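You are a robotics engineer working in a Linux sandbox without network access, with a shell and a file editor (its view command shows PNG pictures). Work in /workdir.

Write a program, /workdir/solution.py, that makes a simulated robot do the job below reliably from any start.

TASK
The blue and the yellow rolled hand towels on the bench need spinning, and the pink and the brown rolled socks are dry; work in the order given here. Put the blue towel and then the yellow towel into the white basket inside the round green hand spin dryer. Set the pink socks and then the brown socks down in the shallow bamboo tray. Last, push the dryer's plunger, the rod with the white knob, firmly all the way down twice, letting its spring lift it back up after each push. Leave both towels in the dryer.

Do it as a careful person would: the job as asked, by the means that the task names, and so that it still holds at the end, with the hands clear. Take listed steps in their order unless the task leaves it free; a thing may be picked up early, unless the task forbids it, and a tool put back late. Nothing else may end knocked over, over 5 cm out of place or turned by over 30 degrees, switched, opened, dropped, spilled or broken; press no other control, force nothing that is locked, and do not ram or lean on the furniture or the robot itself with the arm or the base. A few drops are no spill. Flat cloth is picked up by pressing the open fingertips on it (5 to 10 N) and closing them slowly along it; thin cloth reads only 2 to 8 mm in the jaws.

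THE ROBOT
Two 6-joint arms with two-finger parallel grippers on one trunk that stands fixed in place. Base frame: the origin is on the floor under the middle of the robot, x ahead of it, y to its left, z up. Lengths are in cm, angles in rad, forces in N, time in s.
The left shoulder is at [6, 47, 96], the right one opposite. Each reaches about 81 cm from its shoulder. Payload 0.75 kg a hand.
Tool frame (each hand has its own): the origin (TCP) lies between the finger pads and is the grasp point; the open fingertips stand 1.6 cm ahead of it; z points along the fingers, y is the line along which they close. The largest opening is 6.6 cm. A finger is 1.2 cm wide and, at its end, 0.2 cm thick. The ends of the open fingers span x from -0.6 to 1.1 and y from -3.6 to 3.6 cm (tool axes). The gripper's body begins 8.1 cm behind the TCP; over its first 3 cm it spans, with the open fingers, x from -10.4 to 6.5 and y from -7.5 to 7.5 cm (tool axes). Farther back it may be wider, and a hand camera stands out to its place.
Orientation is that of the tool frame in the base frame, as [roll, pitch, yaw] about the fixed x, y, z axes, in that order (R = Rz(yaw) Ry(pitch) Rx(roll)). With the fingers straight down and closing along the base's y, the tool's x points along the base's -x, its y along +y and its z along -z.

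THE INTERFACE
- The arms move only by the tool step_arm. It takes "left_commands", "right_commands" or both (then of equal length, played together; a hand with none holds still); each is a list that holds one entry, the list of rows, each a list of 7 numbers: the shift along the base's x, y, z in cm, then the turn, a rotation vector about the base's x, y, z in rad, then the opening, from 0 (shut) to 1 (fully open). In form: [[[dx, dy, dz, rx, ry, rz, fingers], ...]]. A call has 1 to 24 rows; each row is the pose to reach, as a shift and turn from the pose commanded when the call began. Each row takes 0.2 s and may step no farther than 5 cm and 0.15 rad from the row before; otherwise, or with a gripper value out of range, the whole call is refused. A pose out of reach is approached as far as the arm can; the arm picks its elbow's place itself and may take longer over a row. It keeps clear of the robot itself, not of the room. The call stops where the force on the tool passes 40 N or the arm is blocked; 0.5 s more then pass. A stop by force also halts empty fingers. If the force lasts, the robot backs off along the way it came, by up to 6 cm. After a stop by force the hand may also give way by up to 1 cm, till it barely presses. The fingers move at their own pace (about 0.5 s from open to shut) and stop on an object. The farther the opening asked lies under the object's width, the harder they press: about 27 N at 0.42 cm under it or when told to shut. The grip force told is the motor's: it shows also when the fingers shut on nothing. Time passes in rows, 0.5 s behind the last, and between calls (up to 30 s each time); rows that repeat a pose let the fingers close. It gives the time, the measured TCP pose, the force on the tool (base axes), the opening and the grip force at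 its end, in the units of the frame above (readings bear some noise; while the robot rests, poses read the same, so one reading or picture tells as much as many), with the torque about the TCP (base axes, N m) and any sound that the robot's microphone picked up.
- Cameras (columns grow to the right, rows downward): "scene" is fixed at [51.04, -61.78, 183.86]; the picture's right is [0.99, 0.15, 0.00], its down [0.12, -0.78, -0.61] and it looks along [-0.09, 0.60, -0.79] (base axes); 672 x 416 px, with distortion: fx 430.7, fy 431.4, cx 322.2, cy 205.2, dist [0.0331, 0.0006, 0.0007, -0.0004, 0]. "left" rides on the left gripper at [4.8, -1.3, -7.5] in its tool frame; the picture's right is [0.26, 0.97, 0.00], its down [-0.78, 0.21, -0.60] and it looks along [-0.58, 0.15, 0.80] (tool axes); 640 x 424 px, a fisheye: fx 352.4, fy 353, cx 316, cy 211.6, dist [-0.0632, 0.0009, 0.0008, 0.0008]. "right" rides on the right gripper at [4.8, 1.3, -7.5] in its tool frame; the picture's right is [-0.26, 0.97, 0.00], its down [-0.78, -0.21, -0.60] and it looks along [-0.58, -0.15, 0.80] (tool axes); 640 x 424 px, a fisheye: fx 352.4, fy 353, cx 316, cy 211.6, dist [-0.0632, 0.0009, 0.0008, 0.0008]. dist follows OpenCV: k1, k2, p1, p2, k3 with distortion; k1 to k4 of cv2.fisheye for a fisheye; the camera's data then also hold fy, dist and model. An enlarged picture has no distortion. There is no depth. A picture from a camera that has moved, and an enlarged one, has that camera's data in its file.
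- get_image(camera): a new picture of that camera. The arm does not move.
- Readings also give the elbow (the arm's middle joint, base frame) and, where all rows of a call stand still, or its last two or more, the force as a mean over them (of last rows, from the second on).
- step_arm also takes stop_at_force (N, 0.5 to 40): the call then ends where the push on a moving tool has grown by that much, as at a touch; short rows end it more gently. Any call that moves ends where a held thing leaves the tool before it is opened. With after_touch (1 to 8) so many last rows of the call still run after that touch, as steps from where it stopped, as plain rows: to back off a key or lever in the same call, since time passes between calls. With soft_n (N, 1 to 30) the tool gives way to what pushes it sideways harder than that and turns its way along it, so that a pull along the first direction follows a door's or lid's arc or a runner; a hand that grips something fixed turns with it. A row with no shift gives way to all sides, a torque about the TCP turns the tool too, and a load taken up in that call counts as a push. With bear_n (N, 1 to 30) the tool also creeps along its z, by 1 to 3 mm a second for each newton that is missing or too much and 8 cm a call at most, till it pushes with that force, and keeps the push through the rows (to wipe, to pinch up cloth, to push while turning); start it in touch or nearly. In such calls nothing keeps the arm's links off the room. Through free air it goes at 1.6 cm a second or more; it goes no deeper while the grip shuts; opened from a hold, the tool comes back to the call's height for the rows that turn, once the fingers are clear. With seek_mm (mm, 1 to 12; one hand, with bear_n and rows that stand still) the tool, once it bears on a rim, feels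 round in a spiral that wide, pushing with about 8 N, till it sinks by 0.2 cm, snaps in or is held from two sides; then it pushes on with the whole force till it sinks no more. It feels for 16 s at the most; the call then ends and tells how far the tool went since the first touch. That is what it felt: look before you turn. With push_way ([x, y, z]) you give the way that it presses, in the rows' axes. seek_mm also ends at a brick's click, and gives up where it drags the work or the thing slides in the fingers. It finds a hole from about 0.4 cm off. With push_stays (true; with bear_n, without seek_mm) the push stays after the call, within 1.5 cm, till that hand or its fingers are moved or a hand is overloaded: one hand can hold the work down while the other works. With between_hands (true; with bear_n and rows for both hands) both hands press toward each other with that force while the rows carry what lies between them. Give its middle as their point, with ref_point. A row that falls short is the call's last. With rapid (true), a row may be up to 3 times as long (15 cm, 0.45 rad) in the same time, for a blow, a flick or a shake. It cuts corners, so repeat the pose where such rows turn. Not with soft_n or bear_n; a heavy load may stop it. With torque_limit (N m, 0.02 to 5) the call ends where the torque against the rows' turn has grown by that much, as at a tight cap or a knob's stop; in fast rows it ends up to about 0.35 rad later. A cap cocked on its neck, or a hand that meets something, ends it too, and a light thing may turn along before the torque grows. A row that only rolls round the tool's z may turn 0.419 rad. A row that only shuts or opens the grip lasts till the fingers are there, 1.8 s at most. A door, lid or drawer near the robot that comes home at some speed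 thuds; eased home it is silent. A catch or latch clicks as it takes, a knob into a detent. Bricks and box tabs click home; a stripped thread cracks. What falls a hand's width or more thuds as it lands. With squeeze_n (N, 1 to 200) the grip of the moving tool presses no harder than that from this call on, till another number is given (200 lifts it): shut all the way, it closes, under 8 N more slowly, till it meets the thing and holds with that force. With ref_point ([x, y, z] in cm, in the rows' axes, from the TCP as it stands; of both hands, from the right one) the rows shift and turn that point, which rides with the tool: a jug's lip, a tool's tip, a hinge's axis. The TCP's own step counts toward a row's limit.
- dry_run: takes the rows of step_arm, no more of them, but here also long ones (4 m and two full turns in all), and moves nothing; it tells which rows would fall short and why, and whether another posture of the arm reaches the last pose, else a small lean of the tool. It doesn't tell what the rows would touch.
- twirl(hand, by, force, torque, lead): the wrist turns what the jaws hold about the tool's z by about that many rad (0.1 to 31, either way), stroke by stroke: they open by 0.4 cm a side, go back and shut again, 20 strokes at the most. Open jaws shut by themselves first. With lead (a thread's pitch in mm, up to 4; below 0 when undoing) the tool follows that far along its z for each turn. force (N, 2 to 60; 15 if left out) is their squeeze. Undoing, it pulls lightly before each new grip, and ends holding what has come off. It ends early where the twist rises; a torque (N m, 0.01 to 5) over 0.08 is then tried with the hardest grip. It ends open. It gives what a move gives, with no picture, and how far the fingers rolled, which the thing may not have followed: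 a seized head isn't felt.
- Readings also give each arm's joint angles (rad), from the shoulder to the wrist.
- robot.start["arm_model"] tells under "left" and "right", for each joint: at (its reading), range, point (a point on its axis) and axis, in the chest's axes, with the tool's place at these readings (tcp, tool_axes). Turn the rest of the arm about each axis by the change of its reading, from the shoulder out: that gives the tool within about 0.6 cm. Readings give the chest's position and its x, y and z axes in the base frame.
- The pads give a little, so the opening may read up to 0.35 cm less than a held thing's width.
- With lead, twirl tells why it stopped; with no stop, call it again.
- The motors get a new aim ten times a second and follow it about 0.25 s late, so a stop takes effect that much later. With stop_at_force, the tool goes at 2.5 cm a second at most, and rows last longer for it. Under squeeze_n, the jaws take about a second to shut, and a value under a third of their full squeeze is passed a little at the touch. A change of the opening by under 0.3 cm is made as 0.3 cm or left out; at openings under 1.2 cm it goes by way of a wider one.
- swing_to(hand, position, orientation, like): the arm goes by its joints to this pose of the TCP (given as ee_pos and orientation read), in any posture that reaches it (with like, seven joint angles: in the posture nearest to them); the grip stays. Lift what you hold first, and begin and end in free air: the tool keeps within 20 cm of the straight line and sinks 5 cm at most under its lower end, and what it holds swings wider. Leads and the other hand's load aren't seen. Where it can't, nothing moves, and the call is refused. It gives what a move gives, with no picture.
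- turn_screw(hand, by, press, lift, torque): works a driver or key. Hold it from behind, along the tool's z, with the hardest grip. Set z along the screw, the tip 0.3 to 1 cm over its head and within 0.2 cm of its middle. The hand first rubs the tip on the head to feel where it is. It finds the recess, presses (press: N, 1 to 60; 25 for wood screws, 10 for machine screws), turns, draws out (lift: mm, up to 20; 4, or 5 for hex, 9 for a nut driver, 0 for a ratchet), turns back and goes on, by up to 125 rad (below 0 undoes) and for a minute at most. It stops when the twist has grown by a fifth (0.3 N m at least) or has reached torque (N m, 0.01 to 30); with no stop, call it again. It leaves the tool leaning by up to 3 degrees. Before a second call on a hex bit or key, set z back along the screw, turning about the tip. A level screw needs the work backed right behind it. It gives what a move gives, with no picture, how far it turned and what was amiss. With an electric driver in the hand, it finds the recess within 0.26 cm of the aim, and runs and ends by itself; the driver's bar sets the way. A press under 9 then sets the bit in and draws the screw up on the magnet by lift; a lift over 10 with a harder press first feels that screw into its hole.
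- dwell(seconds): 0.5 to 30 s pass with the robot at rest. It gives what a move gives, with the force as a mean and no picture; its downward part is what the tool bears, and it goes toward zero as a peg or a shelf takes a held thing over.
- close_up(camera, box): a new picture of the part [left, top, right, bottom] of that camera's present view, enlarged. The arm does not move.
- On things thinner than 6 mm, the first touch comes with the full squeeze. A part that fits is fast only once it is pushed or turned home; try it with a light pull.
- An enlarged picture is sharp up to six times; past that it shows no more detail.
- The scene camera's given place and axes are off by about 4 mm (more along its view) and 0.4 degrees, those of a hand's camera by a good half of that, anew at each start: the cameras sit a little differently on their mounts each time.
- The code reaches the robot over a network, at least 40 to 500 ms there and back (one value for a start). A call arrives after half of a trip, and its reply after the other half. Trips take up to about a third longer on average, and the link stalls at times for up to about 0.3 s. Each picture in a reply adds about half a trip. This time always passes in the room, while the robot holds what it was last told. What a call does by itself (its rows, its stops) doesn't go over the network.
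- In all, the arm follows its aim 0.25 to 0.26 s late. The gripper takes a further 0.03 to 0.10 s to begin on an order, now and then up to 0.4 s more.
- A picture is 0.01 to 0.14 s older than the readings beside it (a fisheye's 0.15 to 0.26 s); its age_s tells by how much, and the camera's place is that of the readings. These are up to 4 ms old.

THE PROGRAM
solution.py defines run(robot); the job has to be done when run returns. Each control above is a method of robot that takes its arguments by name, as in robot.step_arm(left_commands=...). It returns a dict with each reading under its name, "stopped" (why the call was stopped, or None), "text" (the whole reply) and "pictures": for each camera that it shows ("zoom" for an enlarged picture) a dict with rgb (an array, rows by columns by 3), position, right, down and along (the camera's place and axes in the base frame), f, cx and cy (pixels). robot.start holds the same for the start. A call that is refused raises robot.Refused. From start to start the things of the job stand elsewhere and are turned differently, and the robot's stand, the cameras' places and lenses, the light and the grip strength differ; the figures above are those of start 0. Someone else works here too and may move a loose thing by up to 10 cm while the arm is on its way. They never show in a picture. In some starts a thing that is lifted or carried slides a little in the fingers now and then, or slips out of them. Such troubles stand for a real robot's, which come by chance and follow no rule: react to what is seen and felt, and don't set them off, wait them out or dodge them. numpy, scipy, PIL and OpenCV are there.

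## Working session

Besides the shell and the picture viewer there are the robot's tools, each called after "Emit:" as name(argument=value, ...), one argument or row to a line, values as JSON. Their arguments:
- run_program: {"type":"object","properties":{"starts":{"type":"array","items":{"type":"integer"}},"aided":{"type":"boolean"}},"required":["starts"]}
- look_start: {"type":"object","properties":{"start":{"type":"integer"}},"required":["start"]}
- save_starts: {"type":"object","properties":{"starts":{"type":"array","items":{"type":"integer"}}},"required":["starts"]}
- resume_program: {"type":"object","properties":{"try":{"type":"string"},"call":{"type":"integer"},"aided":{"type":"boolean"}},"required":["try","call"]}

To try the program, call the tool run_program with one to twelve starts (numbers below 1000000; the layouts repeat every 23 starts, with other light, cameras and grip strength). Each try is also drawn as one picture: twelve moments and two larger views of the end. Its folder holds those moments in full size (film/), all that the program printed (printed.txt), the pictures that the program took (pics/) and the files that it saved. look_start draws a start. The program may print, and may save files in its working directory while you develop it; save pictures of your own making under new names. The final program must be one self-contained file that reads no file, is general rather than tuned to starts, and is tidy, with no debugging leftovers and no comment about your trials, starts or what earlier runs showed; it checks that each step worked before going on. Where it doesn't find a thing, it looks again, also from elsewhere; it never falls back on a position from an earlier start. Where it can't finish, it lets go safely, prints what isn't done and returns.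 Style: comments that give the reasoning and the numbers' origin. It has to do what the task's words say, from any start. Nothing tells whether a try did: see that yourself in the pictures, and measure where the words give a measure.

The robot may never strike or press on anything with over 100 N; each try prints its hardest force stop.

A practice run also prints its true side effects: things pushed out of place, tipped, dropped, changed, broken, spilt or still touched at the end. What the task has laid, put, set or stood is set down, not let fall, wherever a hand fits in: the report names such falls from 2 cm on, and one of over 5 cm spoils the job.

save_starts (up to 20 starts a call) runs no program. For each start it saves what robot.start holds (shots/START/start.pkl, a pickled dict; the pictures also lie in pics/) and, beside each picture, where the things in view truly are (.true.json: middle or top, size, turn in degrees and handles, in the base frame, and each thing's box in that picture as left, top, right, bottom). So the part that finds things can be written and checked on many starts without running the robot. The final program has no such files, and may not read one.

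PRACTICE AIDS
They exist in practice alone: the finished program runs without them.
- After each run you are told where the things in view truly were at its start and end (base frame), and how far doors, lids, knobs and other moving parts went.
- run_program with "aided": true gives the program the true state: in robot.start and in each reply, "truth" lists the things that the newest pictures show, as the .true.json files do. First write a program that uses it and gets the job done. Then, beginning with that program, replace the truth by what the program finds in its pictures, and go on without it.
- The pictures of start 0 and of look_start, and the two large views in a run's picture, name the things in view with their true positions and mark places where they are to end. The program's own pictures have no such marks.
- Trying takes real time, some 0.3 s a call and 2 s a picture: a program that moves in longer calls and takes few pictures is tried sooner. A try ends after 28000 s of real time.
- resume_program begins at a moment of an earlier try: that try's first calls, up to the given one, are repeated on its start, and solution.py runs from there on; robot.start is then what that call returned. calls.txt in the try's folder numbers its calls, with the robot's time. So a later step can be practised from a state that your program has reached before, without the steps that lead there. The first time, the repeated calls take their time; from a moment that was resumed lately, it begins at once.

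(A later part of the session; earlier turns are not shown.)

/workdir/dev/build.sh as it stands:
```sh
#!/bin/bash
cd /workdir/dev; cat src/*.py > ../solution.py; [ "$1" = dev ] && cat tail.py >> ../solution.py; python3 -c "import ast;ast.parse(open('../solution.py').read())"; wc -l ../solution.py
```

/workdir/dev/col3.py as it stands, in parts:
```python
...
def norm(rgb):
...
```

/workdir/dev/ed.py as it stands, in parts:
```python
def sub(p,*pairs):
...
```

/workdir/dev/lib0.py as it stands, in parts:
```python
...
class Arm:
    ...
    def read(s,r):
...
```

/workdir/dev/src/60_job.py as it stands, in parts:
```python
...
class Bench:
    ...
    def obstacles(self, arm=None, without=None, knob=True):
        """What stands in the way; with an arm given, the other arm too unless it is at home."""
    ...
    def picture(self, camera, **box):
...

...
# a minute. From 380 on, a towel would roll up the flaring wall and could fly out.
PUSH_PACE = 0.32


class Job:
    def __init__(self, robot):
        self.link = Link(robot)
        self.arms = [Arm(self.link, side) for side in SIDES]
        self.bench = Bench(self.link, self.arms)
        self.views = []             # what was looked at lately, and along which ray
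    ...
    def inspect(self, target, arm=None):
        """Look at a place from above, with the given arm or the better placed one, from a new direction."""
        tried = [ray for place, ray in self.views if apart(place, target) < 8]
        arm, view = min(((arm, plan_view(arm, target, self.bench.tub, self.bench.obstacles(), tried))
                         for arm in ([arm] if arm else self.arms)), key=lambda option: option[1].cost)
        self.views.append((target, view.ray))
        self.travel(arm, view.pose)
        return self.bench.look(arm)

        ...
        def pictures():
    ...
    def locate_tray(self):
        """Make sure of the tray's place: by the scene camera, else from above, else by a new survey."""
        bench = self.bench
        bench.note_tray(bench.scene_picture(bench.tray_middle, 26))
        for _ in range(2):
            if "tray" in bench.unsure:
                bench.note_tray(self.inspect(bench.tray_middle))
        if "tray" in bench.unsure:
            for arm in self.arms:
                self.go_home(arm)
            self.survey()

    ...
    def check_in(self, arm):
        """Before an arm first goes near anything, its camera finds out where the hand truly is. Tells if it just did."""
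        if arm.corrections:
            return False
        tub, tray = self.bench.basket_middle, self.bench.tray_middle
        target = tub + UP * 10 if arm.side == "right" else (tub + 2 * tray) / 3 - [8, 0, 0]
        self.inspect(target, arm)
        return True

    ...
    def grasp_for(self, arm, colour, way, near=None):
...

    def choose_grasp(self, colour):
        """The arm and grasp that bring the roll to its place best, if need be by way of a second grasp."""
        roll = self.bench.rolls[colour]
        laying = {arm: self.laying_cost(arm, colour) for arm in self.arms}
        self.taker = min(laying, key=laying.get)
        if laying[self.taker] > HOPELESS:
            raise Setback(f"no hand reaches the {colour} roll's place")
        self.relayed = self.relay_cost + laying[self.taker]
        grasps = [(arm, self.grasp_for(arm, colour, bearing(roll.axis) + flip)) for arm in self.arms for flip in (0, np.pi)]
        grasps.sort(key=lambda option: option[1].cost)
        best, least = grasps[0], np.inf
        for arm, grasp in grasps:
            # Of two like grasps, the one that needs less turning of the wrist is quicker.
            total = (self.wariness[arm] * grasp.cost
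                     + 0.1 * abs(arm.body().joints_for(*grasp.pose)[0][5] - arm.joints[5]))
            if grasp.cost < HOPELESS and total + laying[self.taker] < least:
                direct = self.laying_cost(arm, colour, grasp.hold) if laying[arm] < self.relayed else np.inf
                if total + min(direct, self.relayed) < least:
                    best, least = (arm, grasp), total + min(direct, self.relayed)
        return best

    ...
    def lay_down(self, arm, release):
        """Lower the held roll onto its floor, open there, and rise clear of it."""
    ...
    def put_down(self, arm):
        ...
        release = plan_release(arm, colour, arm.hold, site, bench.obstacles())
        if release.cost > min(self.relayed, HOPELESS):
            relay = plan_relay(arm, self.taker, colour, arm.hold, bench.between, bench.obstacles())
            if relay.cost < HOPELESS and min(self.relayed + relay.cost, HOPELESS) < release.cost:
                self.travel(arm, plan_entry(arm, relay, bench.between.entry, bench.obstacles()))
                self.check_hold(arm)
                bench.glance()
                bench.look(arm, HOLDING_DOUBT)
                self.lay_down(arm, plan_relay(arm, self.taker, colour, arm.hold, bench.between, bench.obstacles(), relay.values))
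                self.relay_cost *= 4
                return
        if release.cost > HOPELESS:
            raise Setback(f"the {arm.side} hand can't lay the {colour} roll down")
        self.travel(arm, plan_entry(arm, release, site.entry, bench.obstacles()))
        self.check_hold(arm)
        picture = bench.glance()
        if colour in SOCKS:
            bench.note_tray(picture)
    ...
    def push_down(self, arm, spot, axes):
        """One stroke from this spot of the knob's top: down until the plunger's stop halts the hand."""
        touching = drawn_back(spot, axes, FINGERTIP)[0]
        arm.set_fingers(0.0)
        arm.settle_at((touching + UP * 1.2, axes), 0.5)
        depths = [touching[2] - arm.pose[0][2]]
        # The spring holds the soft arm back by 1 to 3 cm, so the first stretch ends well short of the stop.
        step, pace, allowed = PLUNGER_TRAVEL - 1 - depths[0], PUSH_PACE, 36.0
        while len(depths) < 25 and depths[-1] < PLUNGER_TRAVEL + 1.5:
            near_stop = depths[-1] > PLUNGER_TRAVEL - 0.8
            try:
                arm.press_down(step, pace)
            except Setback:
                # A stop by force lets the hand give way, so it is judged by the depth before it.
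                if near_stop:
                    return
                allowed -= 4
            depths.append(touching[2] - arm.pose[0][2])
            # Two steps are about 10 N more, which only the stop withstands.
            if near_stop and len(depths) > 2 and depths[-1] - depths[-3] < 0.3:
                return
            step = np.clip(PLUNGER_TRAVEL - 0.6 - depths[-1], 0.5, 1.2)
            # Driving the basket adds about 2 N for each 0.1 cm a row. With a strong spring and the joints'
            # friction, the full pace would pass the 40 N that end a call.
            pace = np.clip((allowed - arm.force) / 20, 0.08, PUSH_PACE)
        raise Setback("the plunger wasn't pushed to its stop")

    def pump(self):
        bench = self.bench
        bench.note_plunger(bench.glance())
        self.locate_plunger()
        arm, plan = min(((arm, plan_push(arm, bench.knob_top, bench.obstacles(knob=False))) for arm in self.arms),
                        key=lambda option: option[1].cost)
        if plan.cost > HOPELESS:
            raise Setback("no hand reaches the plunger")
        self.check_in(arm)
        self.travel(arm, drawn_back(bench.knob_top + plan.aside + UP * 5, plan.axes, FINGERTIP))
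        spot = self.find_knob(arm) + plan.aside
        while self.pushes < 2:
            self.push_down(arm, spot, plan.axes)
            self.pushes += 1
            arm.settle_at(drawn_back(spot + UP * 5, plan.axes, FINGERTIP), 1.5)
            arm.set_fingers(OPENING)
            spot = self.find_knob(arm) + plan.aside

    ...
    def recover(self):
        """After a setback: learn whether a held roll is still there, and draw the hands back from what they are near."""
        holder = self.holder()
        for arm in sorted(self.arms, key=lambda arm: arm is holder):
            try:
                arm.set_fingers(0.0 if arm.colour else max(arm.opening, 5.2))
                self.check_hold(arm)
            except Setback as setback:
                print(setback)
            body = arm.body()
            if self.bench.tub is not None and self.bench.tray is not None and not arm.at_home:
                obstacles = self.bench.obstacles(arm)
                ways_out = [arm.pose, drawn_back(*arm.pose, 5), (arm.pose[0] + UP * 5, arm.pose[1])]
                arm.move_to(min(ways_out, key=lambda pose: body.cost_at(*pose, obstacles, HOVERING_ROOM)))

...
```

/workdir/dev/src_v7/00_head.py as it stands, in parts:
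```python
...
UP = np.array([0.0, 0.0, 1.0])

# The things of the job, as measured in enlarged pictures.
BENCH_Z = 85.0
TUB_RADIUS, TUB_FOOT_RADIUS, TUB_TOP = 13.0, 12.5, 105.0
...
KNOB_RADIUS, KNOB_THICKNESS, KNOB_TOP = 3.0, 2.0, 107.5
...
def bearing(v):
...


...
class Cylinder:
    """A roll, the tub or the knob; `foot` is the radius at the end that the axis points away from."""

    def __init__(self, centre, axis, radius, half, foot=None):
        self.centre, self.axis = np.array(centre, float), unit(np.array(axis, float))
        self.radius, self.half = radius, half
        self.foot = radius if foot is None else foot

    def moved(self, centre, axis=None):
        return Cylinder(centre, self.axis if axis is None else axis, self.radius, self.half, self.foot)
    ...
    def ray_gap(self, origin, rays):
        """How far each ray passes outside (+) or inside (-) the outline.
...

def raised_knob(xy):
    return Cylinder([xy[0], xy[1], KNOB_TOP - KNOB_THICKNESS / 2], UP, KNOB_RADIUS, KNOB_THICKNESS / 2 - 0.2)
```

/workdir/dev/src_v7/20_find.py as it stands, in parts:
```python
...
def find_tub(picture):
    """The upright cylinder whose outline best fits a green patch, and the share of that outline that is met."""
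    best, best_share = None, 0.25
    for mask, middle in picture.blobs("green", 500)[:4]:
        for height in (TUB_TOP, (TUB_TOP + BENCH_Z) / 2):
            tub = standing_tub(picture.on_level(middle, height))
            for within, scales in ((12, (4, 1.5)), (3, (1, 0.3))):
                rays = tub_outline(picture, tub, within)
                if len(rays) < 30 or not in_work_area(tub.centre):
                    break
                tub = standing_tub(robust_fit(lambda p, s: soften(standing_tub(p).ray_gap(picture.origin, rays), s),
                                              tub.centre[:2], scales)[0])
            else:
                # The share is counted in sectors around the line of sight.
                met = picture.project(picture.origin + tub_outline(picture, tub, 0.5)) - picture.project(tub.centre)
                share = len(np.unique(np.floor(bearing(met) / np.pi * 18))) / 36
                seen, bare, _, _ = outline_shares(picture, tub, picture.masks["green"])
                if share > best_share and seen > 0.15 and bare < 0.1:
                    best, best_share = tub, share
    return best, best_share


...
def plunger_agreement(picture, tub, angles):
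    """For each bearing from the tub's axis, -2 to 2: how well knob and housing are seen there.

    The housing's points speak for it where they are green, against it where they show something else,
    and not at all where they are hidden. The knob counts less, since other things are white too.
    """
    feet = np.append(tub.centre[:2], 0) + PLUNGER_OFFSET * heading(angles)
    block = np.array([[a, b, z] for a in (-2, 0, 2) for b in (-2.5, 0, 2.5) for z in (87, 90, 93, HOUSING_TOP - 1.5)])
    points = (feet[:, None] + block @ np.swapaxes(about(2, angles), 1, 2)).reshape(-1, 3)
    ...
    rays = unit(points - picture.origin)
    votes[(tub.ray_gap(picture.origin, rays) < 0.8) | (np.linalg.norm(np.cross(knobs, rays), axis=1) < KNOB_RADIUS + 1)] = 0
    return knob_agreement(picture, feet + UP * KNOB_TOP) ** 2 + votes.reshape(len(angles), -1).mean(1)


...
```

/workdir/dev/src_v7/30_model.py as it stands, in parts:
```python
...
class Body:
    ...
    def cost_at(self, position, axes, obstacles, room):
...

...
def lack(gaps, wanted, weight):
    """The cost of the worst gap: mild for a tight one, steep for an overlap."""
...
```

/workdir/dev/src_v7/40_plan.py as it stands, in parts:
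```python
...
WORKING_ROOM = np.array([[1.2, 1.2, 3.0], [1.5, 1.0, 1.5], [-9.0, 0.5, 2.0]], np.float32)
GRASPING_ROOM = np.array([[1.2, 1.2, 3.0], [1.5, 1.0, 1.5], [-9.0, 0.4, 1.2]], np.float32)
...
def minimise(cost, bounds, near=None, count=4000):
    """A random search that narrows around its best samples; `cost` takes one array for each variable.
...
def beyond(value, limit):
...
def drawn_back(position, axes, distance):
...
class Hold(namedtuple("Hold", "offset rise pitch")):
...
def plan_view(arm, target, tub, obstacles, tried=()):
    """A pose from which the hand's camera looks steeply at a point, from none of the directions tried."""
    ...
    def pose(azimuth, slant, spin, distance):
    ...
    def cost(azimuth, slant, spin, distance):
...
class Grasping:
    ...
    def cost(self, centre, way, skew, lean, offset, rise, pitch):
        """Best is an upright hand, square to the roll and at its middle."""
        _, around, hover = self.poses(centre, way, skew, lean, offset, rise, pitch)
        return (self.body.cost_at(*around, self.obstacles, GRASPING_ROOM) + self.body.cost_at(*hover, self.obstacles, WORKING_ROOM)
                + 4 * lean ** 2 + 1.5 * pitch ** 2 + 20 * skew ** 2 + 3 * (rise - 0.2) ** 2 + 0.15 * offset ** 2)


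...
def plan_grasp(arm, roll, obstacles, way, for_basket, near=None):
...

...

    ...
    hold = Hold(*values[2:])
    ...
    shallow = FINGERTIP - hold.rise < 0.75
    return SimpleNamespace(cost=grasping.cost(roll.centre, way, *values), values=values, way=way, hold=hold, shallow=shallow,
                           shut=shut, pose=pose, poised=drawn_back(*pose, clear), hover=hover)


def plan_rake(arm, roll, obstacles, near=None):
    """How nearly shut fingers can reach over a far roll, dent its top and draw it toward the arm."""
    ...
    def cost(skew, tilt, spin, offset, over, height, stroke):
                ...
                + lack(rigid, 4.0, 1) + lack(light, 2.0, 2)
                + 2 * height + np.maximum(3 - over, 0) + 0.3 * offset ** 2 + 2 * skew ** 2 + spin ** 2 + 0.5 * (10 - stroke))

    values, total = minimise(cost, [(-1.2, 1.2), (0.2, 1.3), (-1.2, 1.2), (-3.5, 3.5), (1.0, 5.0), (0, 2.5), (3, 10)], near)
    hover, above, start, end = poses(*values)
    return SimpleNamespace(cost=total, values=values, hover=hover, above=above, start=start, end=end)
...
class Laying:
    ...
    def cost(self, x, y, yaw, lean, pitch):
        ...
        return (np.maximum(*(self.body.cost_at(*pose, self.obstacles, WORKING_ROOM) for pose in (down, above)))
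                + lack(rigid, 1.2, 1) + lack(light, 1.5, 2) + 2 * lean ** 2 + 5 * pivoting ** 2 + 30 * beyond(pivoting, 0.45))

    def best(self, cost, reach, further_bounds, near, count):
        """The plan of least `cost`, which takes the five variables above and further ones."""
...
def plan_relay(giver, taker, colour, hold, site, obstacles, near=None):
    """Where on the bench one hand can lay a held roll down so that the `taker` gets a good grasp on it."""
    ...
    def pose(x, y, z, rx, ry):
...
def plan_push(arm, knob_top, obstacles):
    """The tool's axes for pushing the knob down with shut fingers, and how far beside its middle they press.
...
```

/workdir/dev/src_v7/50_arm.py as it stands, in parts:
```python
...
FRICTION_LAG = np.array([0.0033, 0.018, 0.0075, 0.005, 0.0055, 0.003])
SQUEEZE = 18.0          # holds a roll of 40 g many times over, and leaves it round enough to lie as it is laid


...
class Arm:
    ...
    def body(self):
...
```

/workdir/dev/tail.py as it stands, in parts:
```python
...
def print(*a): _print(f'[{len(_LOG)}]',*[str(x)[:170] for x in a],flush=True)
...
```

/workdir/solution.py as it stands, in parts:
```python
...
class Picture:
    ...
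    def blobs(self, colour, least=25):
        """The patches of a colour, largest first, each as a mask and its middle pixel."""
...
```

```bash
cd /workdir/dev; cat > e.py <<'E'
from ed import sub
sub('60_job.py',
'''        depths = [touching[2] - arm.pose[0][2]]
''','''        depths, forces = [touching[2] - arm.pose[0][2]], [arm.force]
''',
'''            depths.append(touching[2] - arm.pose[0][2])
            # Two steps are about 10 N more, which only the stop withstands.
            if near_stop and len(depths) > 2 and depths[-1] - depths[-3] < 0.3:
''','''            depths.append(touching[2] - arm.pose[0][2])
            forces.append(arm.force)
            # Only the stop holds the hand still for two steps; the arm's stiffness turns these into about 10 N more.
            if near_stop and len(depths) > 2 and depths[-1] - depths[-3] < 0.3 and forces[-1] - forces[-3] > 5:
''',
'''        """Before an arm first goes near anything, its camera finds out where the hand truly is. Tells if it just did."""
''','''        """Before an arm first goes near anything, its camera finds out where the hand truly is.
        Tells whether that was done just now."""
''',
'''        grasps = [(arm, self.grasp_for(arm, colour, bearing(roll.axis) + flip)) for arm in self.arms for flip in (0, np.pi)]
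''','''        grasps = [(arm, self.grasp_for(arm, colour, bearing(roll.axis) + flip))
                  for arm in self.arms for flip in (0, np.pi)]
''',
'''        bench = self.bench
        arm, plan = min(((arm, plan_rake(arm, bench.rolls[colour], bench.obstacles(without=colour))) for arm in self.arms),
                        key=lambda option: option[1].cost)
''','''        bench = self.bench
        arm, plan = cheapest(self.arms, plan_rake, bench.rolls[colour], bench.obstacles(without=colour))
''',
'''        arm, view = min(((arm, plan_view(arm, target, self.bench.tub, self.bench.obstacles(), tried))
                         for arm in ([arm] if arm else self.arms)), key=lambda option: option[1].cost)
''','''        arms = [arm] if arm else self.arms
        arm, view = cheapest(arms, plan_view, target, self.bench.tub, self.bench.obstacles(), tried)
''',
'''        arm, plan = min(((arm, plan_push(arm, bench.knob_top, bench.obstacles(knob=False))) for arm in self.arms),
                        key=lambda option: option[1].cost)
''','''        arm, plan = cheapest(self.arms, plan_push, bench.knob_top, bench.obstacles(knob=False))
''',
'''                self.lay_down(arm, plan_relay(arm, self.taker, colour, arm.hold, bench.between, bench.obstacles(), relay.values))
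''','''                relay = plan_relay(arm, self.taker, colour, arm.hold, bench.between, bench.obstacles(), relay.values)
                self.lay_down(arm, relay)
''',
'''        """After a setback: learn whether a held roll is still there, and draw the hands back from what they are near."""
''','''        """After a setback: learn whether a held roll is still there, and draw the hands back."""
''',
'''PUSH_PACE = 0.32

''','''PUSH_PACE = 0.32


def cheapest(arms, planner, *arguments):
    """The arm for which the planner finds the plan of least cost, and that plan."""
    return min(((arm, planner(arm, *arguments)) for arm in arms), key=lambda option: option[1].cost)

''')
sub('20_find.py',
'''    votes[(tub.ray_gap(picture.origin, rays) < 0.8) | (np.linalg.norm(np.cross(knobs, rays), axis=1) < KNOB_RADIUS + 1)] = 0
''','''    votes[np.linalg.norm(np.cross(knobs, rays), axis=1) < KNOB_RADIUS + 1] = 0
    votes[tub.ray_gap(picture.origin, rays) < 0.8] = 0
''')
sub('40_plan.py',
'''        return (self.body.cost_at(*around, self.obstacles, GRASPING_ROOM) + self.body.cost_at(*hover, self.obstacles, WORKING_ROOM)
''','''        return (self.body.cost_at(*around, self.obstacles, GRASPING_ROOM)
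                + self.body.cost_at(*hover, self.obstacles, WORKING_ROOM)
''',
'''    return SimpleNamespace(cost=grasping.cost(roll.centre, way, *values), values=values, way=way, hold=hold, shallow=shallow,
                           shut=shut, pose=pose, poised=drawn_back(*pose, clear), hover=hover)
''','''    return SimpleNamespace(cost=grasping.cost(roll.centre, way, *values), values=values, way=way, hold=hold,
                           shallow=shallow, shut=shut, pose=pose, poised=drawn_back(*pose, clear), hover=hover)
''',
'''                + 2 * height + np.maximum(3 - over, 0) + 0.3 * offset ** 2 + 2 * skew ** 2 + spin ** 2 + 0.5 * (10 - stroke))

    values, total = minimise(cost, [(-1.2, 1.2), (0.2, 1.3), (-1.2, 1.2), (-3.5, 3.5), (1.0, 5.0), (0, 2.5), (3, 10)], near)
''','''                + 2 * height + np.maximum(3 - over, 0) + 0.5 * (10 - stroke)
                + 0.3 * offset ** 2 + 2 * skew ** 2 + spin ** 2)

    bounds = [(-1.2, 1.2), (0.2, 1.3), (-1.2, 1.2), (-3.5, 3.5), (1.0, 5.0), (0, 2.5), (3, 10)]
    values, total = minimise(cost, bounds, near)
''',
'''                + lack(rigid, 1.2, 1) + lack(light, 1.5, 2) + 2 * lean ** 2 + 5 * pivoting ** 2 + 30 * beyond(pivoting, 0.45))
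''','''                + lack(rigid, 1.2, 1) + lack(light, 1.5, 2)
                + 2 * lean ** 2 + 5 * pivoting ** 2 + 30 * beyond(pivoting, 0.45))
''')
sub('50_arm.py','''SQUEEZE = 18.0          # holds a roll of 40 g many times over, and leaves it round enough to lie as it is laid
''','''SQUEEZE = 18.0          # two thirds of the full grip: ample for a light roll, and it springs back round
''')
sub('00_head.py','''# The things of the job, as measured in enlarged pictures.
''','''# The measured sizes of the things of the job; heights are above the room's floor.
''')
E
python3 e.py; ./build.sh dev; awk 'length>120{print FILENAME":"FNR": "length}' src/*.py
cat > unused.py <<'E'
import ast,re,collections
s=''.join(open(f).read() for f in sorted(__import__('glob').glob('/workdir/dev/src/*.py'))); t=ast.parse(s)
use=collections.Counter(); defs=set()
for n in ast.walk(t):
    if isinstance(n,ast.Name): (defs.add(n.id) if isinstance(n.ctx,ast.Store) else use.update([n.id]))
    elif isinstance(n,ast.Attribute): (defs.add(n.attr) if isinstance(n.ctx,ast.Store) else use.update([n.attr]))
    elif isinstance(n,(ast.FunctionDef,ast.ClassDef)): defs.add(n.name)
    elif isinstance(n,ast.Call) and getattr(n.func,'id','')=='SimpleNamespace': defs.update(k.arg for k in n.keywords)
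print('unused',sorted(d for d in defs if not use[d]))
for f in ast.walk(t):
    if isinstance(f,ast.FunctionDef):
        ld={n.id for n in ast.walk(f) if isinstance(n,ast.Name) and isinstance(n.ctx,ast.Load)}
        st={n.id for n in ast.walk(f) if isinstance(n,ast.Name) and isinstance(n.ctx,ast.Store)}|{a.arg for a in f.args.args}
        u=st-ld-{'_','self'}
        if u: print(f.name,u)
E
python3 unused.py
```

```text
1810 ../solution.py
unused ['_', '__init__', 'raised_knob', 'run']
find_tub {'mask'}
```

```bash
cd /workdir/dev; cat > e.py <<'E'
from ed import sub
sub('00_head.py','''

def raised_knob(xy):
    return Cylinder([xy[0], xy[1], KNOB_TOP - KNOB_THICKNESS / 2], UP, KNOB_RADIUS, KNOB_THICKNESS / 2 - 0.2)
''','', '"""A roll, the tub or the knob; `foot`','"""A roll or the tub; `foot`')
sub('20_find.py','for mask, middle in picture.blobs("green", 500)[:4]:','for _, middle in picture.blobs("green", 500)[:4]:',
'"""The upright cylinder whose outline best fits a green patch, and the share of that outline that is met."""','"""The upright cylinder whose outline best fits a green patch, and the share of that outline that is met."""')
E
python3 e.py; cat >> load.py <<'E'
def raised_knob(xy):
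    return Cylinder([xy[0], xy[1], KNOB_TOP - KNOB_THICKNESS / 2], UP, KNOB_RADIUS, KNOB_THICKNESS / 2 - 0.2)
E
./build.sh dev; python3 unused.py; grep -n -B6 -A3 -- "---- pictures" ../solution.py; python3 -c "
for k in (0,16,17,11,10,20,5,4,7,13): print(k, [s for s in range(100,170) if s%23==k])"
```

```text
1806 ../solution.py
unused ['_', '__init__', 'run']
115-
116-def standing_tub(xy):
117-    return Cylinder([xy[0], xy[1], (TUB_TOP + BENCH_Z) / 2], UP, TUB_RADIUS,
118-                    (TUB_TOP - BENCH_Z) / 2, TUB_FOOT_RADIUS)
119-
120-
121:# ---------------------------------------------------------------- pictures
122-
123-# The bench in neutral light: red, and green and blue as shares of it (hue 33 degrees, saturation 0.38).
124-WOOD_TONE = (0.6, 0.829, 0.62)
0 [115, 138, 161]
16 [108, 131, 154]
17 [109, 132, 155]
11 [103, 126, 149]
10 [102, 125, 148]
20 [112, 135, 158]
5 [120, 143, 166]
4 [119, 142, 165]
7 [122, 145, 168]
13 [105, 128, 151]
```

Emit:
run_program(
  starts=[138,108,109,103,102,135,120,119,122,105,73,88],
  aided=true,
)

```text
start 138: the program ran to its end; ended at 332 s after 167 calls; force stops 2, the hardest at 40 N; side effects: none; picture: runs/028_start138/film.png
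truly, at the start (base frame, cm): rolled hand towel middle [43.8, 12.2, 87.1], turned 3.0 degrees; hand spin dryer middle [55.5, -16.3, 95.0], turned -90.0 degrees; rolled hand towel middle [59.7, 10.9, 87.1], turned -126.0 degrees; rolled sock pair middle [53.3, 22.9, 87.7], turned -75.0 degrees; bamboo tray top [67.0, 30.0, 85.4], turned -90.0 degrees; rolled sock pair middle [52.7, 31.5, 87.7], turned -88.0 degrees; spinner plunger middle [55.5, -31.5, 105.5], slid to -0.0 (shut 0.0, open 7.0)
truly, at the end (base frame, cm): rolled hand towel middle [50.9, -11.7, 92.1]; hand spin dryer middle [55.5, -16.3, 95.0], turned -90.0 degrees; rolled hand towel middle [60.1, -18.4, 92.1]; rolled sock pair middle [68.0, 32.8, 88.3]; bamboo tray top [67.0, 30.0, 85.4], turned -90.0 degrees; rolled sock pair middle [67.6, 24.9, 88.3]; spinner plunger middle [55.5, -31.5, 105.5], slid to -0.0 (shut 0.0, open 7.0)
truly, parts that move: spinner plunger slides from 0 (shut) to 70 (open) mm: -0 at the start, -0 to 70 on the way, -0 at the end; hand spinner basket turns from 0 (shut) to 360 (open) degrees: -0 at the start, -3.7 to 40013 on the way, 40013 at the end; ultrasonic cleaner start button slides from 0 (shut) to 3 (open) mm: -0 at the start, -0 to -0 on the way, -0 at the end; hot towel cabinet switch turns from -10 (shut) to 10 (open) degrees: -10 at the start, -10 to -10 on the way, -10 at the end; hot towel cabinet door turns from 0 (shut) to 100 (open) degrees: 0 at the start, 0 to 0 on the way, 0 at the end
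[9] deliver blue: the blue roll lies otherwise than planned
[167] Done.

start 108: the program ran to its end; ended at 308 s after 166 calls; force stops 2, the hardest at 40 N; side effects: none; picture: runs/028_start108/film.png
truly, at the start (base frame, cm): rolled hand towel middle [44.2, 11.7, 87.1], turned -3.0 degrees; hand spin dryer middle [55.5, -16.3, 95.0], turned -90.0 degrees; rolled hand towel middle [62.5, 11.0, 87.1], turned -88.0 degrees; rolled sock pair middle [51.5, 28.7, 87.7], turned 66.0 degrees; bamboo tray top [67.0, 30.0, 85.4], turned -90.0 degrees; rolled sock pair middle [47.0, 39.5, 87.7], turned -172.0 degrees; spinner plunger middle [55.5, -31.5, 105.5], slid to -0.0 (shut 0.0, open 7.0)
truly, at the end (base frame, cm): rolled hand towel middle [57.5, -20.1, 92.1]; hand spin dryer middle [55.6, -16.2, 95.0], turned -89.0 degrees; rolled hand towel middle [55.0, -9.7, 92.1]; rolled sock pair middle [68.1, 26.5, 88.3]; rolled sock pair middle [68.0, 34.0, 88.3]; spinner plunger middle [55.8, -31.4, 105.5], slid to -0.0 (shut 0.0, open 7.0)
truly, parts that move: spinner plunger slides from 0 (shut) to 70 (open) mm: -0 at the start, -0 to 70 on the way, -0 at the end; hand spinner basket turns from 0 (shut) to 360 (open) degrees: -0 at the start, -13.1 to 39618.2 on the way, 39618.2 at the end; ultrasonic cleaner start button slides from 0 (shut) to 3 (open) mm: -0 at the start, -0 to -0 on the way, -0 at the end; hot towel cabinet switch turns from -10 (shut) to 10 (open) degrees: -10 at the start, -10 to -10 on the way, -10 at the end; hot towel cabinet door turns from 0 (shut) to 100 (open) degrees: 0 at the start, 0 to 0 on the way, 0 at the end
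[166] Done.

start 109: the program ran to its end; ended at 302 s after 174 calls; force stops 0; side effects: none; picture: runs/028_start109/film.png
truly, at the start (base frame, cm): rolled hand towel middle [55.4, 16.7, 87.1], turned -81.0 degrees; hand spin dryer middle [52.8, -14.7, 95.0], turned -86.0 degrees; rolled hand towel middle [71.7, 24.8, 87.1], turned 107.0 degrees; rolled sock pair middle [57.4, 25.3, 87.7], turned -86.0 degrees; bamboo tray top [67.0, 40.0, 85.4], turned -90.0 degrees; rolled sock pair middle [48.0, 42.1, 87.7], turned 136.0 degrees; spinner plunger middle [54.0, -29.8, 105.5], slid to -0.0 (shut 0.0, open 7.0); wristwatch middle [55.0, -65.0, 85.5], turned 0.0 degrees
truly, at the end (base frame, cm): rolled hand towel middle [51.9, -19.0, 92.1]; hand spin dryer middle [52.8, -14.7, 95.0], turned -86.0 degrees; rolled hand towel middle [54.6, -8.5, 92.1]; rolled sock pair middle [67.1, 34.1, 88.3]; bamboo tray top [67.0, 40.0, 85.4], turned -90.0 degrees; rolled sock pair middle [65.8, 42.0, 88.3]; spinner plunger middle [54.0, -29.8, 105.5], slid to -0.0 (shut 0.0, open 7.0); wristwatch middle [55.0, -65.0, 85.5], turned 0.0 degrees
truly, parts that move: spinner plunger slides from 0 (shut) to 70 (open) mm: -0 at the start, -0 to 70 on the way, -0 at the end; hand spinner basket turns from 0 (shut) to 360 (open) degrees: -0 at the start, -0.1 to 40812.1 on the way, 40812.1 at the end; hot towel cabinet switch turns from -10 (shut) to 10 (open) degrees: -10 at the start, -10 to -10 on the way, -10 at the end; hot towel cabinet door turns from 0 (shut) to 100 (open) degrees: 0 at the start, 0 to 0 on the way, 0 at the end; ultrasonic cleaner start button slides from 0 (shut) to 3 (open) mm: -0 at the start, -0 to -0 on the way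, -0 at the end; ultrasonic cleaner lid turns from 0 (shut) to 105 (open) degrees: -0 at the start, -0 to -0 on the way, -0 at the end
[89] deliver pink: the pink roll lies otherwise than planned
[117] deliver brown: the brown roll is no longer there
[174] Done.

start 103: the program ran to its end; ended at 266 s after 151 calls; force stops 2, the hardest at 40 N; side effects: none; picture: runs/028_start103/film.png
truly, at the start (base frame, cm): rolled hand towel middle [42.2, 16.7, 87.1], turned 83.0 degrees; hand spin dryer middle [45.5, -6.3, 95.0], turned -90.0 degrees; rolled hand towel middle [69.7, 21.2, 87.1], turned -16.0 degrees; rolled sock pair middle [39.0, 31.6, 87.7], turned 140.0 degrees; bamboo tray top [57.0, 40.0, 85.4], turned -90.0 degrees; rolled sock pair middle [36.9, 43.2, 87.7], turned 116.0 degrees; spinner plunger middle [45.5, -21.5, 105.5], slid to -0.0 (shut 0.0, open 7.0); wristwatch middle [45.0, -65.0, 85.5], turned 0.0 degrees; bamboo tray middle [57.0, 40.0, 85.9], turned -90.0 degrees
truly, at the end (base frame, cm): hand spin dryer middle [45.5, -6.3, 95.0], turned -90.0 degrees; rolled hand towel middle [45.6, -10.3, 92.1]; rolled sock pair middle [56.8, 34.5, 88.3]; bamboo tray top [57.0, 40.0, 85.4], turned -90.0 degrees; rolled sock pair middle [57.9, 42.8, 88.3]; spinner plunger middle [45.5, -21.5, 105.5], slid to -0.0 (shut 0.0, open 7.0); wristwatch middle [45.0, -65.0, 85.5], turned 0.0 degrees; bamboo tray middle [57.0, 40.0, 85.9], turned -90.0 degrees
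truly, parts that move: spinner plunger slides from 0 (shut) to 70 (open) mm: -0 at the start, -0 to 70 on the way, -0 at the end; hand spinner basket turns from 0 (shut) to 360 (open) degrees: -0 at the start, -2.4 to 40762.7 on the way, 40762.7 at the end; hot towel cabinet switch turns from -10 (shut) to 10 (open) degrees: -10 at the start, -10 to -10 on the way, -10 at the end; ultrasonic cleaner start button slides from 0 (shut) to 3 (open) mm: -0 at the start, -0 to -0 on the way, -0 at the end; hot towel cabinet door turns from 0 (shut) to 100 (open) degrees: 0 at the start, 0 to 0 on the way, 0 at the end; ultrasonic cleaner lid turns from 0 (shut) to 105 (open) degrees: -0 at the start, -0 to -0 on the way, -0 at the end
[31] deliver yellow: the yellow roll is no longer there
[151] Done.

start 102: the program ran to its end; ended at 330 s after 165 calls; force stops 0; side effects: none; picture: runs/028_start102/film.png
truly, at the start (base frame, cm): rolled hand towel middle [49.5, 2.5, 87.1], turned 25.0 degrees; hand spin dryer middle [52.7, -29.2, 95.0], turned 87.0 degrees; rolled hand towel middle [61.6, 1.5, 87.1], turned -145.0 degrees; rolled sock pair middle [53.3, 18.4, 87.7], turned 178.0 degrees; bamboo tray top [67.0, 20.0, 85.4], turned -90.0 degrees; rolled sock pair middle [51.4, 34.8, 87.7], turned -97.0 degrees; spinner plunger middle [53.3, -14.0, 105.5], slid to -0.0 (shut 0.0, open 7.0); hand spinner basket middle [52.6, -30.5, 94.7], turned to -0.0 degrees (shut 0.0, open 360.0)
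truly, at the end (base frame, cm): rolled hand towel middle [49.5, -34.7, 92.1]; hand spin dryer middle [52.7, -29.1, 95.0], turned 87.0 degrees; rolled hand towel middle [55.8, -26.0, 92.1]; rolled sock pair middle [68.7, 23.3, 88.3]; bamboo tray top [67.0, 20.0, 85.4], turned -90.0 degrees; rolled sock pair middle [67.6, 15.7, 88.2]; spinner plunger middle [53.6, -13.9, 105.5], slid to -0.0 (shut 0.0, open 7.0); hand spinner basket middle [52.7, -30.4, 94.7], turned to 42842.7 degrees (shut 0.0, open 360.0)
truly, parts that move: spinner plunger slides from 0 (shut) to 70 (open) mm: -0 at the start, -0 to 70 on the way, -0 at the end; hand spinner basket turns from 0 (shut) to 360 (open) degrees: -0 at the start, -6.8 to 42842.7 on the way, 42842.7 at the end; hot towel cabinet switch turns from -10 (shut) to 10 (open) degrees: -10 at the start, -10 to -10 on the way, -10 at the end; hot towel cabinet door turns from 0 (shut) to 100 (open) degrees: 0 at the start, 0 to 0 on the way, 0 at the end; ultrasonic cleaner start button slides from 0 (shut) to 3 (open) mm: -0 at the start, -0 to -0 on the way, -0 at the end
[9] deliver blue: the blue roll lies otherwise than planned
[165] Done.

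start 135: the program ran to its end; ended at 276 s after 147 calls; force stops 1, the hardest at 40 N; side effects: none; picture: runs/028_start135/film.png
truly, at the start (base frame, cm): rolled hand towel middle [40.0, -13.0, 87.1], turned -90.0 degrees; hand spin dryer middle [43.4, -41.0, 95.0], turned 91.0 degrees; rolled hand towel middle [68.7, -14.6, 87.1], turned -2.0 degrees; rolled sock pair middle [37.7, -1.6, 87.7], turned 70.0 degrees; bamboo tray top [57.0, 10.0, 85.4], turned -90.0 degrees; rolled sock pair middle [44.8, 22.5, 87.7], turned -173.0 degrees; spinner plunger middle [43.2, -25.8, 105.5], slid to -0.0 (shut 0.0, open 7.0); hand spinner basket middle [43.4, -42.3, 94.7], turned to -0.0 degrees (shut 0.0, open 360.0)
truly, at the end (base frame, cm): rolled hand towel middle [38.2, -43.5, 92.1]; hand spin dryer middle [43.4, -41.0, 95.0], turned 91.0 degrees; rolled hand towel middle [48.3, -40.4, 92.1]; rolled sock pair middle [57.8, 13.7, 88.3]; bamboo tray top [57.0, 10.0, 85.4], turned -90.0 degrees; rolled sock pair middle [58.8, 4.9, 88.3]; spinner plunger middle [43.2, -25.8, 105.5], slid to -0.0 (shut 0.0, open 7.0); hand spinner basket middle [43.4, -42.3, 94.7], turned to 38547.6 degrees (shut 0.0, open 360.0)
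truly, parts that move: spinner plunger slides from 0 (shut) to 70 (open) mm: -0 at the start, -0 to 70 on the way, -0 at the end; hand spinner basket turns from 0 (shut) to 360 (open) degrees: -0 at the start, -0 to 38547.6 on the way, 38547.6 at the end; hot towel cabinet switch turns from -10 (shut) to 10 (open) degrees: -10 at the start, -10 to -10 on the way, -10 at the end; hot towel cabinet door turns from 0 (shut) to 100 (open) degrees: 0 at the start, 0 to 0 on the way, 0 at the end; ultrasonic cleaner start button slides from 0 (shut) to 3 (open) mm: -0 at the start, -0 to -0 on the way, -0 at the end; ultrasonic cleaner lid turns from 0 (shut) to 105 (open) degrees: -0 at the start, -0 to -0 on the way, -0 at the end
[147] Done.

start 120: the program ran to its end; ended at 258 s after 164 calls; force stops 1, the hardest at 40 N; side effects: none; picture: runs/028_start120/film.png
truly, at the start (base frame, cm): rolled hand towel middle [38.0, -10.0, 87.1], turned 77.0 degrees; hand spin dryer middle [45.5, -36.3, 95.0], turned -90.0 degrees; rolled hand towel middle [65.1, -17.4, 87.1], turned 26.0 degrees; rolled sock pair middle [42.8, 6.3, 87.7], turned 161.0 degrees; bamboo tray top [57.0, 10.0, 85.4], turned -90.0 degrees; rolled sock pair middle [35.1, 20.7, 87.7], turned 90.0 degrees; spinner plunger middle [45.5, -51.5, 105.5], slid to -0.0 (shut 0.0, open 7.0); hand spinner basket middle [45.5, -35.0, 94.7], turned to -0.0 degrees (shut 0.0, open 360.0)
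truly, at the end (base frame, cm): rolled hand towel middle [40.0, -36.3, 92.1]; hand spin dryer middle [45.5, -36.3, 95.0], turned -90.0 degrees; rolled hand towel middle [49.1, -30.8, 92.1]; rolled sock pair middle [57.5, 12.3, 88.3]; bamboo tray top [57.0, 10.0, 85.4], turned -90.0 degrees; rolled sock pair middle [57.2, 4.0, 88.3]; spinner plunger middle [45.5, -51.5, 105.5], slid to -0.0 (shut 0.0, open 7.0); hand spinner basket middle [45.5, -35.0, 94.7], turned to 36066.3 degrees (shut 0.0, open 360.0)
truly, parts that move: spinner plunger slides from 0 (shut) to 70 (open) mm: -0 at the start, -0 to 70 on the way, -0 at the end; hand spinner basket turns from 0 (shut) to 360 (open) degrees: -0 at the start, -0.2 to 36066.3 on the way, 36066.3 at the end; hot towel cabinet switch turns from -10 (shut) to 10 (open) degrees: -10 at the start, -10 to -10 on the way, -10 at the end; hot towel cabinet door turns from 0 (shut) to 100 (open) degrees: 0 at the start, 0 to 0 on the way, 0 at the end; ultrasonic cleaner start button slides from 0 (shut) to 3 (open) mm: -0 at the start, -0 to -0 on the way, -0 at the end; ultrasonic cleaner lid turns from 0 (shut) to 105 (open) degrees: -0 at the start, -0 to -0 on the way, -0 at the end
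[14] deliver blue: the blue roll lies otherwise than planned
[40] deliver yellow: the yellow roll lies otherwise than planned
[164] Done.

start 119: the program ran to its end; ended at 302 s after 180 calls; force stops 2, the hardest at 40 N; side effects: none; picture: runs/028_start119/film.png
truly, at the start (base frame, cm): rolled hand towel middle [36.9, 6.8, 87.1], turned 110.0 degrees; hand spin dryer middle [40.5, -21.3, 95.0], turned -90.0 degrees; rolled hand towel middle [59.3, 6.6, 87.1], turned 63.0 degrees; rolled sock pair middle [32.2, 17.3, 87.7], turned -39.0 degrees; bamboo tray top [52.0, 25.0, 85.4], turned -90.0 degrees; rolled sock pair middle [34.2, 37.7, 87.7], turned 124.0 degrees; spinner plunger middle [40.5, -36.5, 105.5], slid to -0.0 (shut 0.0, open 7.0); hand spinner basket middle [40.5, -20.0, 94.7], turned to -0.0 degrees (shut 0.0, open 360.0); bamboo tray middle [52.0, 25.0, 85.9], turned -90.0 degrees
truly, at the end (base frame, cm): rolled hand towel middle [34.8, -20.6, 92.1]; hand spin dryer middle [40.5, -21.3, 95.0], turned -90.0 degrees; rolled hand towel middle [46.1, -19.4, 92.1]; rolled sock pair middle [52.0, 18.8, 88.3]; rolled sock pair middle [51.6, 25.6, 88.3]; spinner plunger middle [40.5, -36.5, 105.5], slid to -0.0 (shut 0.0, open 7.0); hand spinner basket middle [40.5, -20.0, 94.7], turned to 39119.8 degrees (shut 0.0, open 360.0); bamboo tray middle [52.0, 25.0, 85.9], turned -90.0 degrees
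truly, parts that move: spinner plunger slides from 0 (shut) to 70 (open) mm: -0 at the start, -0 to 70 on the way, -0 at the end; hand spinner basket turns from 0 (shut) to 360 (open) degrees: -0 at the start, -5.8 to 39119.8 on the way, 39119.8 at the end; hot towel cabinet door turns from 0 (shut) to 100 (open) degrees: 0 at the start, 0 to 0 on the way, 0 at the end; hot towel cabinet switch turns from -10 (shut) to 10 (open) degrees: -10 at the start, -10 to -10 on the way, -10 at the end; ultrasonic cleaner start button slides from 0 (shut) to 3 (open) mm: -0 at the start, -0 to -0 on the way, -0 at the end; ultrasonic cleaner lid turns from 0 (shut) to 105 (open) degrees: -0 at the start, -0 to -0 on the way, -0 at the end
[12] deliver blue: the blue roll lies otherwise than planned
[141] pump : the plunger's knob isn't seen at its rest
[149] pump : the plunger's knob isn't seen at its rest
[155] pump : the plunger's knob isn't seen at its rest
[161] pump : the plunger's knob isn't seen at its rest
[167] pump : the plunger's knob isn't seen at its rest
[173] pump : the plunger's knob isn't seen at its rest
[179] pump : the plunger's knob isn't seen at its rest
[180] Not done: the plunger's two pushes (2 made).

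start 122: the program ran to its end; ended at 244 s after 136 calls; force stops 2, the hardest at 40 N; side effects: none; picture: runs/028_start122/film.png
truly, at the start (base frame, cm): rolled hand towel middle [42.2, -0.1, 87.1], turned 135.0 degrees; hand spin dryer middle [45.5, -26.3, 95.0], turned -90.0 degrees; rolled hand towel middle [57.1, 4.4, 87.1], turned 82.0 degrees; rolled sock pair middle [38.0, 19.8, 87.7], turned -89.0 degrees; bamboo tray top [57.0, 20.0, 85.4], turned -90.0 degrees; rolled sock pair middle [37.5, 30.6, 87.7], turned -41.0 degrees; spinner plunger middle [45.5, -41.5, 105.5], slid to -0.0 (shut 0.0, open 7.0); hand spinner basket middle [45.5, -25.0, 94.7], turned to -0.0 degrees (shut 0.0, open 360.0)
truly, at the end (base frame, cm): rolled hand towel middle [48.0, -30.0, 92.1]; hand spin dryer middle [45.5, -26.3, 95.0], turned -90.0 degrees; rolled hand towel middle [43.5, -19.8, 92.1]; rolled sock pair middle [58.5, 24.2, 88.3]; bamboo tray top [57.0, 20.0, 85.4], turned -90.0 degrees; rolled sock pair middle [56.7, 16.1, 88.3]; spinner plunger middle [45.5, -41.5, 105.5], slid to -0.0 (shut 0.0, open 7.0); hand spinner basket middle [45.5, -25.0, 94.7], turned to 36925.1 degrees (shut 0.0, open 360.0)
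truly, parts that move: spinner plunger slides from 0 (shut) to 70 (open) mm: -0 at the start, -0 to 70 on the way, -0 at the end; hand spinner basket turns from 0 (shut) to 360 (open) degrees: -0 at the start, -3.5 to 36925.1 on the way, 36925.1 at the end; hot towel cabinet switch turns from -10 (shut) to 10 (open) degrees: -10 at the start, -10 to -10 on the way, -10 at the end; hot towel cabinet door turns from 0 (shut) to 100 (open) degrees: 0 at the start, 0 to 0 on the way, 0 at the end; ultrasonic cleaner start button slides from 0 (shut) to 3 (open) mm: -0 at the start, -0 to -0 on the way, -0 at the end
[136] Done.

start 105: the program ran to its end; ended at 296 s after 156 calls; force stops 3, the hardest at 40 N; side effects: none; picture: runs/028_start105/film.png
truly, at the start (base frame, cm): rolled hand towel middle [44.5, 16.2, 87.1], turned 59.0 degrees; hand spin dryer middle [40.5, -11.3, 95.0], turned -90.0 degrees; rolled hand towel middle [63.1, 15.9, 87.1], turned -145.0 degrees; rolled sock pair middle [30.4, 32.3, 87.7], turned 3.0 degrees; bamboo tray top [52.0, 35.0, 85.4], turned -90.0 degrees; rolled sock pair middle [32.6, 45.6, 87.7], turned -157.0 degrees; spinner plunger middle [40.5, -26.5, 105.5], slid to -0.0 (shut 0.0, open 7.0); wristwatch middle [40.0, -70.0, 85.5], turned 0.0 degrees; hand spinner basket middle [40.5, -10.0, 94.7], turned to -0.0 degrees (shut 0.0, open 360.0)
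truly, at the end (base frame, cm): rolled hand towel middle [45.1, -7.9, 92.1]; hand spin dryer middle [40.4, -11.3, 95.0], turned -90.0 degrees; rolled hand towel middle [35.7, -12.3, 92.1]; rolled sock pair middle [51.2, 30.1, 88.3]; bamboo tray top [52.0, 35.0, 85.4], turned -90.0 degrees; rolled sock pair middle [53.1, 37.2, 88.3]; spinner plunger middle [40.5, -26.5, 105.5], slid to -0.0 (shut 0.0, open 7.0); wristwatch middle [40.0, -70.0, 85.5], turned 0.0 degrees; hand spinner basket middle [40.4, -10.0, 94.7], turned to 35735.4 degrees (shut 0.0, open 360.0); bamboo tray middle [52.0, 35.0, 85.9], turned -90.0 degrees
truly, parts that move: spinner plunger slides from 0 (shut) to 70 (open) mm: -0 at the start, -0 to 69.9 on the way, -0 at the end; hand spinner basket turns from 0 (shut) to 360 (open) degrees: -0 at the start, -0 to 35735.4 on the way, 35735.4 at the end; hot towel cabinet door turns from 0 (shut) to 100 (open) degrees: 0 at the start, 0 to 0 on the way, 0 at the end; hot towel cabinet switch turns from -10 (shut) to 10 (open) degrees: -10 at the start, -10 to -10 on the way, -10 at the end; ultrasonic cleaner start button slides from 0 (shut) to 3 (open) mm: -0 at the start, -0 to -0 on the way, -0 at the end; ultrasonic cleaner lid turns from 0 (shut) to 105 (open) degrees: -0 at the start, -0 to -0 on the way, -0 at the end
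[57] deliver yellow: stopped in row 4 (left hand): the force on the tool passed its limit at 40 N (the readings are from after the stop); the commanded pose is now the measure
[99] deliver brown: the brown roll is no longer there
[156] Done.

start 73: the program ran to its end; ended at 233 s after 136 calls; force stops 2, the hardest at 40 N; side effects: none; picture: runs/028_start73/film.png
truly, at the start (base frame, cm): rolled hand towel middle [36.9, 6.8, 87.1], turned 110.0 degrees; hand spin dryer middle [40.5, -21.3, 95.0], turned -90.0 degrees; rolled hand towel middle [59.3, 6.6, 87.1], turned 63.0 degrees; rolled sock pair middle [32.2, 17.3, 87.7], turned -39.0 degrees; bamboo tray top [52.0, 25.0, 85.4], turned -90.0 degrees; rolled sock pair middle [34.2, 37.7, 87.7], turned 124.0 degrees; spinner plunger middle [40.5, -36.5, 105.5], slid to -0.0 (shut 0.0, open 7.0); hand spinner basket middle [40.5, -20.0, 94.7], turned to -0.0 degrees (shut 0.0, open 360.0); bamboo tray middle [52.0, 25.0, 85.9], turned -90.0 degrees
truly, at the end (base frame, cm): rolled hand towel middle [38.8, -25.4, 92.1]; hand spin dryer middle [40.5, -21.3, 95.0], turned -90.0 degrees; rolled hand towel middle [41.9, -14.5, 92.1]; rolled sock pair middle [52.2, 19.8, 88.3]; bamboo tray top [52.0, 25.0, 85.4], turned -90.0 degrees; rolled sock pair middle [51.5, 27.7, 88.3]; spinner plunger middle [40.5, -36.5, 105.5], slid to -0.0 (shut 0.0, open 7.0); hand spinner basket middle [40.5, -20.0, 94.7], turned to 30764.2 degrees (shut 0.0, open 360.0); bamboo tray middle [52.0, 25.0, 85.9], turned -90.0 degrees
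truly, parts that move: spinner plunger slides from 0 (shut) to 70 (open) mm: -0 at the start, -0 to 68.9 on the way, -0 at the end; hand spinner basket turns from 0 (shut) to 360 (open) degrees: -0 at the start, -19.8 to 30764.2 on the way, 30764.2 at the end; hot towel cabinet switch turns from -10 (shut) to 10 (open) degrees: -10 at the start, -10 to -10 on the way, -10 at the end; ultrasonic cleaner start button slides from 0 (shut) to 3 (open) mm: -0 at the start, -0 to -0 on the way, -0 at the end; hot towel cabinet door turns from 0 (shut) to 100 (open) degrees: 0 at the start, 0 to 0 on the way, 0 at the end; ultrasonic cleaner lid turns from 0 (shut) to 105 (open) degrees: -0 at the start, -0 to -0 on the way, -0 at the end
[136] Done.

start 88: the program ran to its end; ended at 252 s after 142 calls; force stops 2, the hardest at 40 N; side effects: none; picture: runs/028_start88/film.png
truly, at the start (base frame, cm): rolled hand towel middle [44.1, 8.2, 87.1], turned -71.0 degrees; hand spin dryer middle [45.5, -16.3, 95.0], turned -90.0 degrees; rolled hand towel middle [60.8, 11.8, 87.1], turned -108.0 degrees; rolled sock pair middle [42.4, 21.0, 87.7], turned 140.0 degrees; bamboo tray top [57.0, 30.0, 85.4], turned -90.0 degrees; rolled sock pair middle [36.9, 41.3, 87.7], turned 109.0 degrees; spinner plunger middle [45.5, -31.5, 105.5], slid to -0.0 (shut 0.0, open 7.0); hand spinner basket middle [45.5, -15.0, 94.7], turned to -0.0 degrees (shut 0.0, open 360.0); wristwatch middle [45.0, -75.0, 85.5], turned 0.0 degrees; bamboo tray middle [57.0, 30.0, 85.9], turned -90.0 degrees
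truly, at the end (base frame, cm): rolled hand towel middle [51.1, -15.3, 92.1]; hand spin dryer middle [45.5, -16.3, 95.0], turned -90.0 degrees; rolled hand towel middle [40.1, -14.2, 92.1]; rolled sock pair middle [56.8, 32.7, 88.3]; bamboo tray top [57.0, 30.0, 85.4], turned -90.0 degrees; rolled sock pair middle [57.2, 25.5, 88.3]; spinner plunger middle [45.5, -31.5, 105.5], slid to -0.0 (shut 0.0, open 7.0); hand spinner basket middle [45.5, -15.0, 94.7], turned to 35402.1 degrees (shut 0.0, open 360.0); wristwatch middle [45.0, -75.0, 85.5], turned 0.0 degrees; bamboo tray middle [57.0, 30.0, 85.9], turned -90.0 degrees
truly, parts that move: spinner plunger slides from 0 (shut) to 70 (open) mm: -0 at the start, -0 to 69.9 on the way, -0 at the end; hand spinner basket turns from 0 (shut) to 360 (open) degrees: -0 at the start, -0 to 35402.1 on the way, 35402.1 at the end; hot towel cabinet switch turns from -10 (shut) to 10 (open) degrees: -10 at the start, -10 to -10 on the way, -10 at the end; ultrasonic cleaner start button slides from 0 (shut) to 3 (open) mm: -0 at the start, -0 to -0 on the way, -0 at the end; hot towel cabinet door turns from 0 (shut) to 100 (open) degrees: 0 at the start, 0 to 0 on the way, 0 at the end; ultrasonic cleaner lid turns from 0 (shut) to 105 (open) degrees: -0 at the start, -0 to -0 on the way, -0 at the end
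[142] Done.
```

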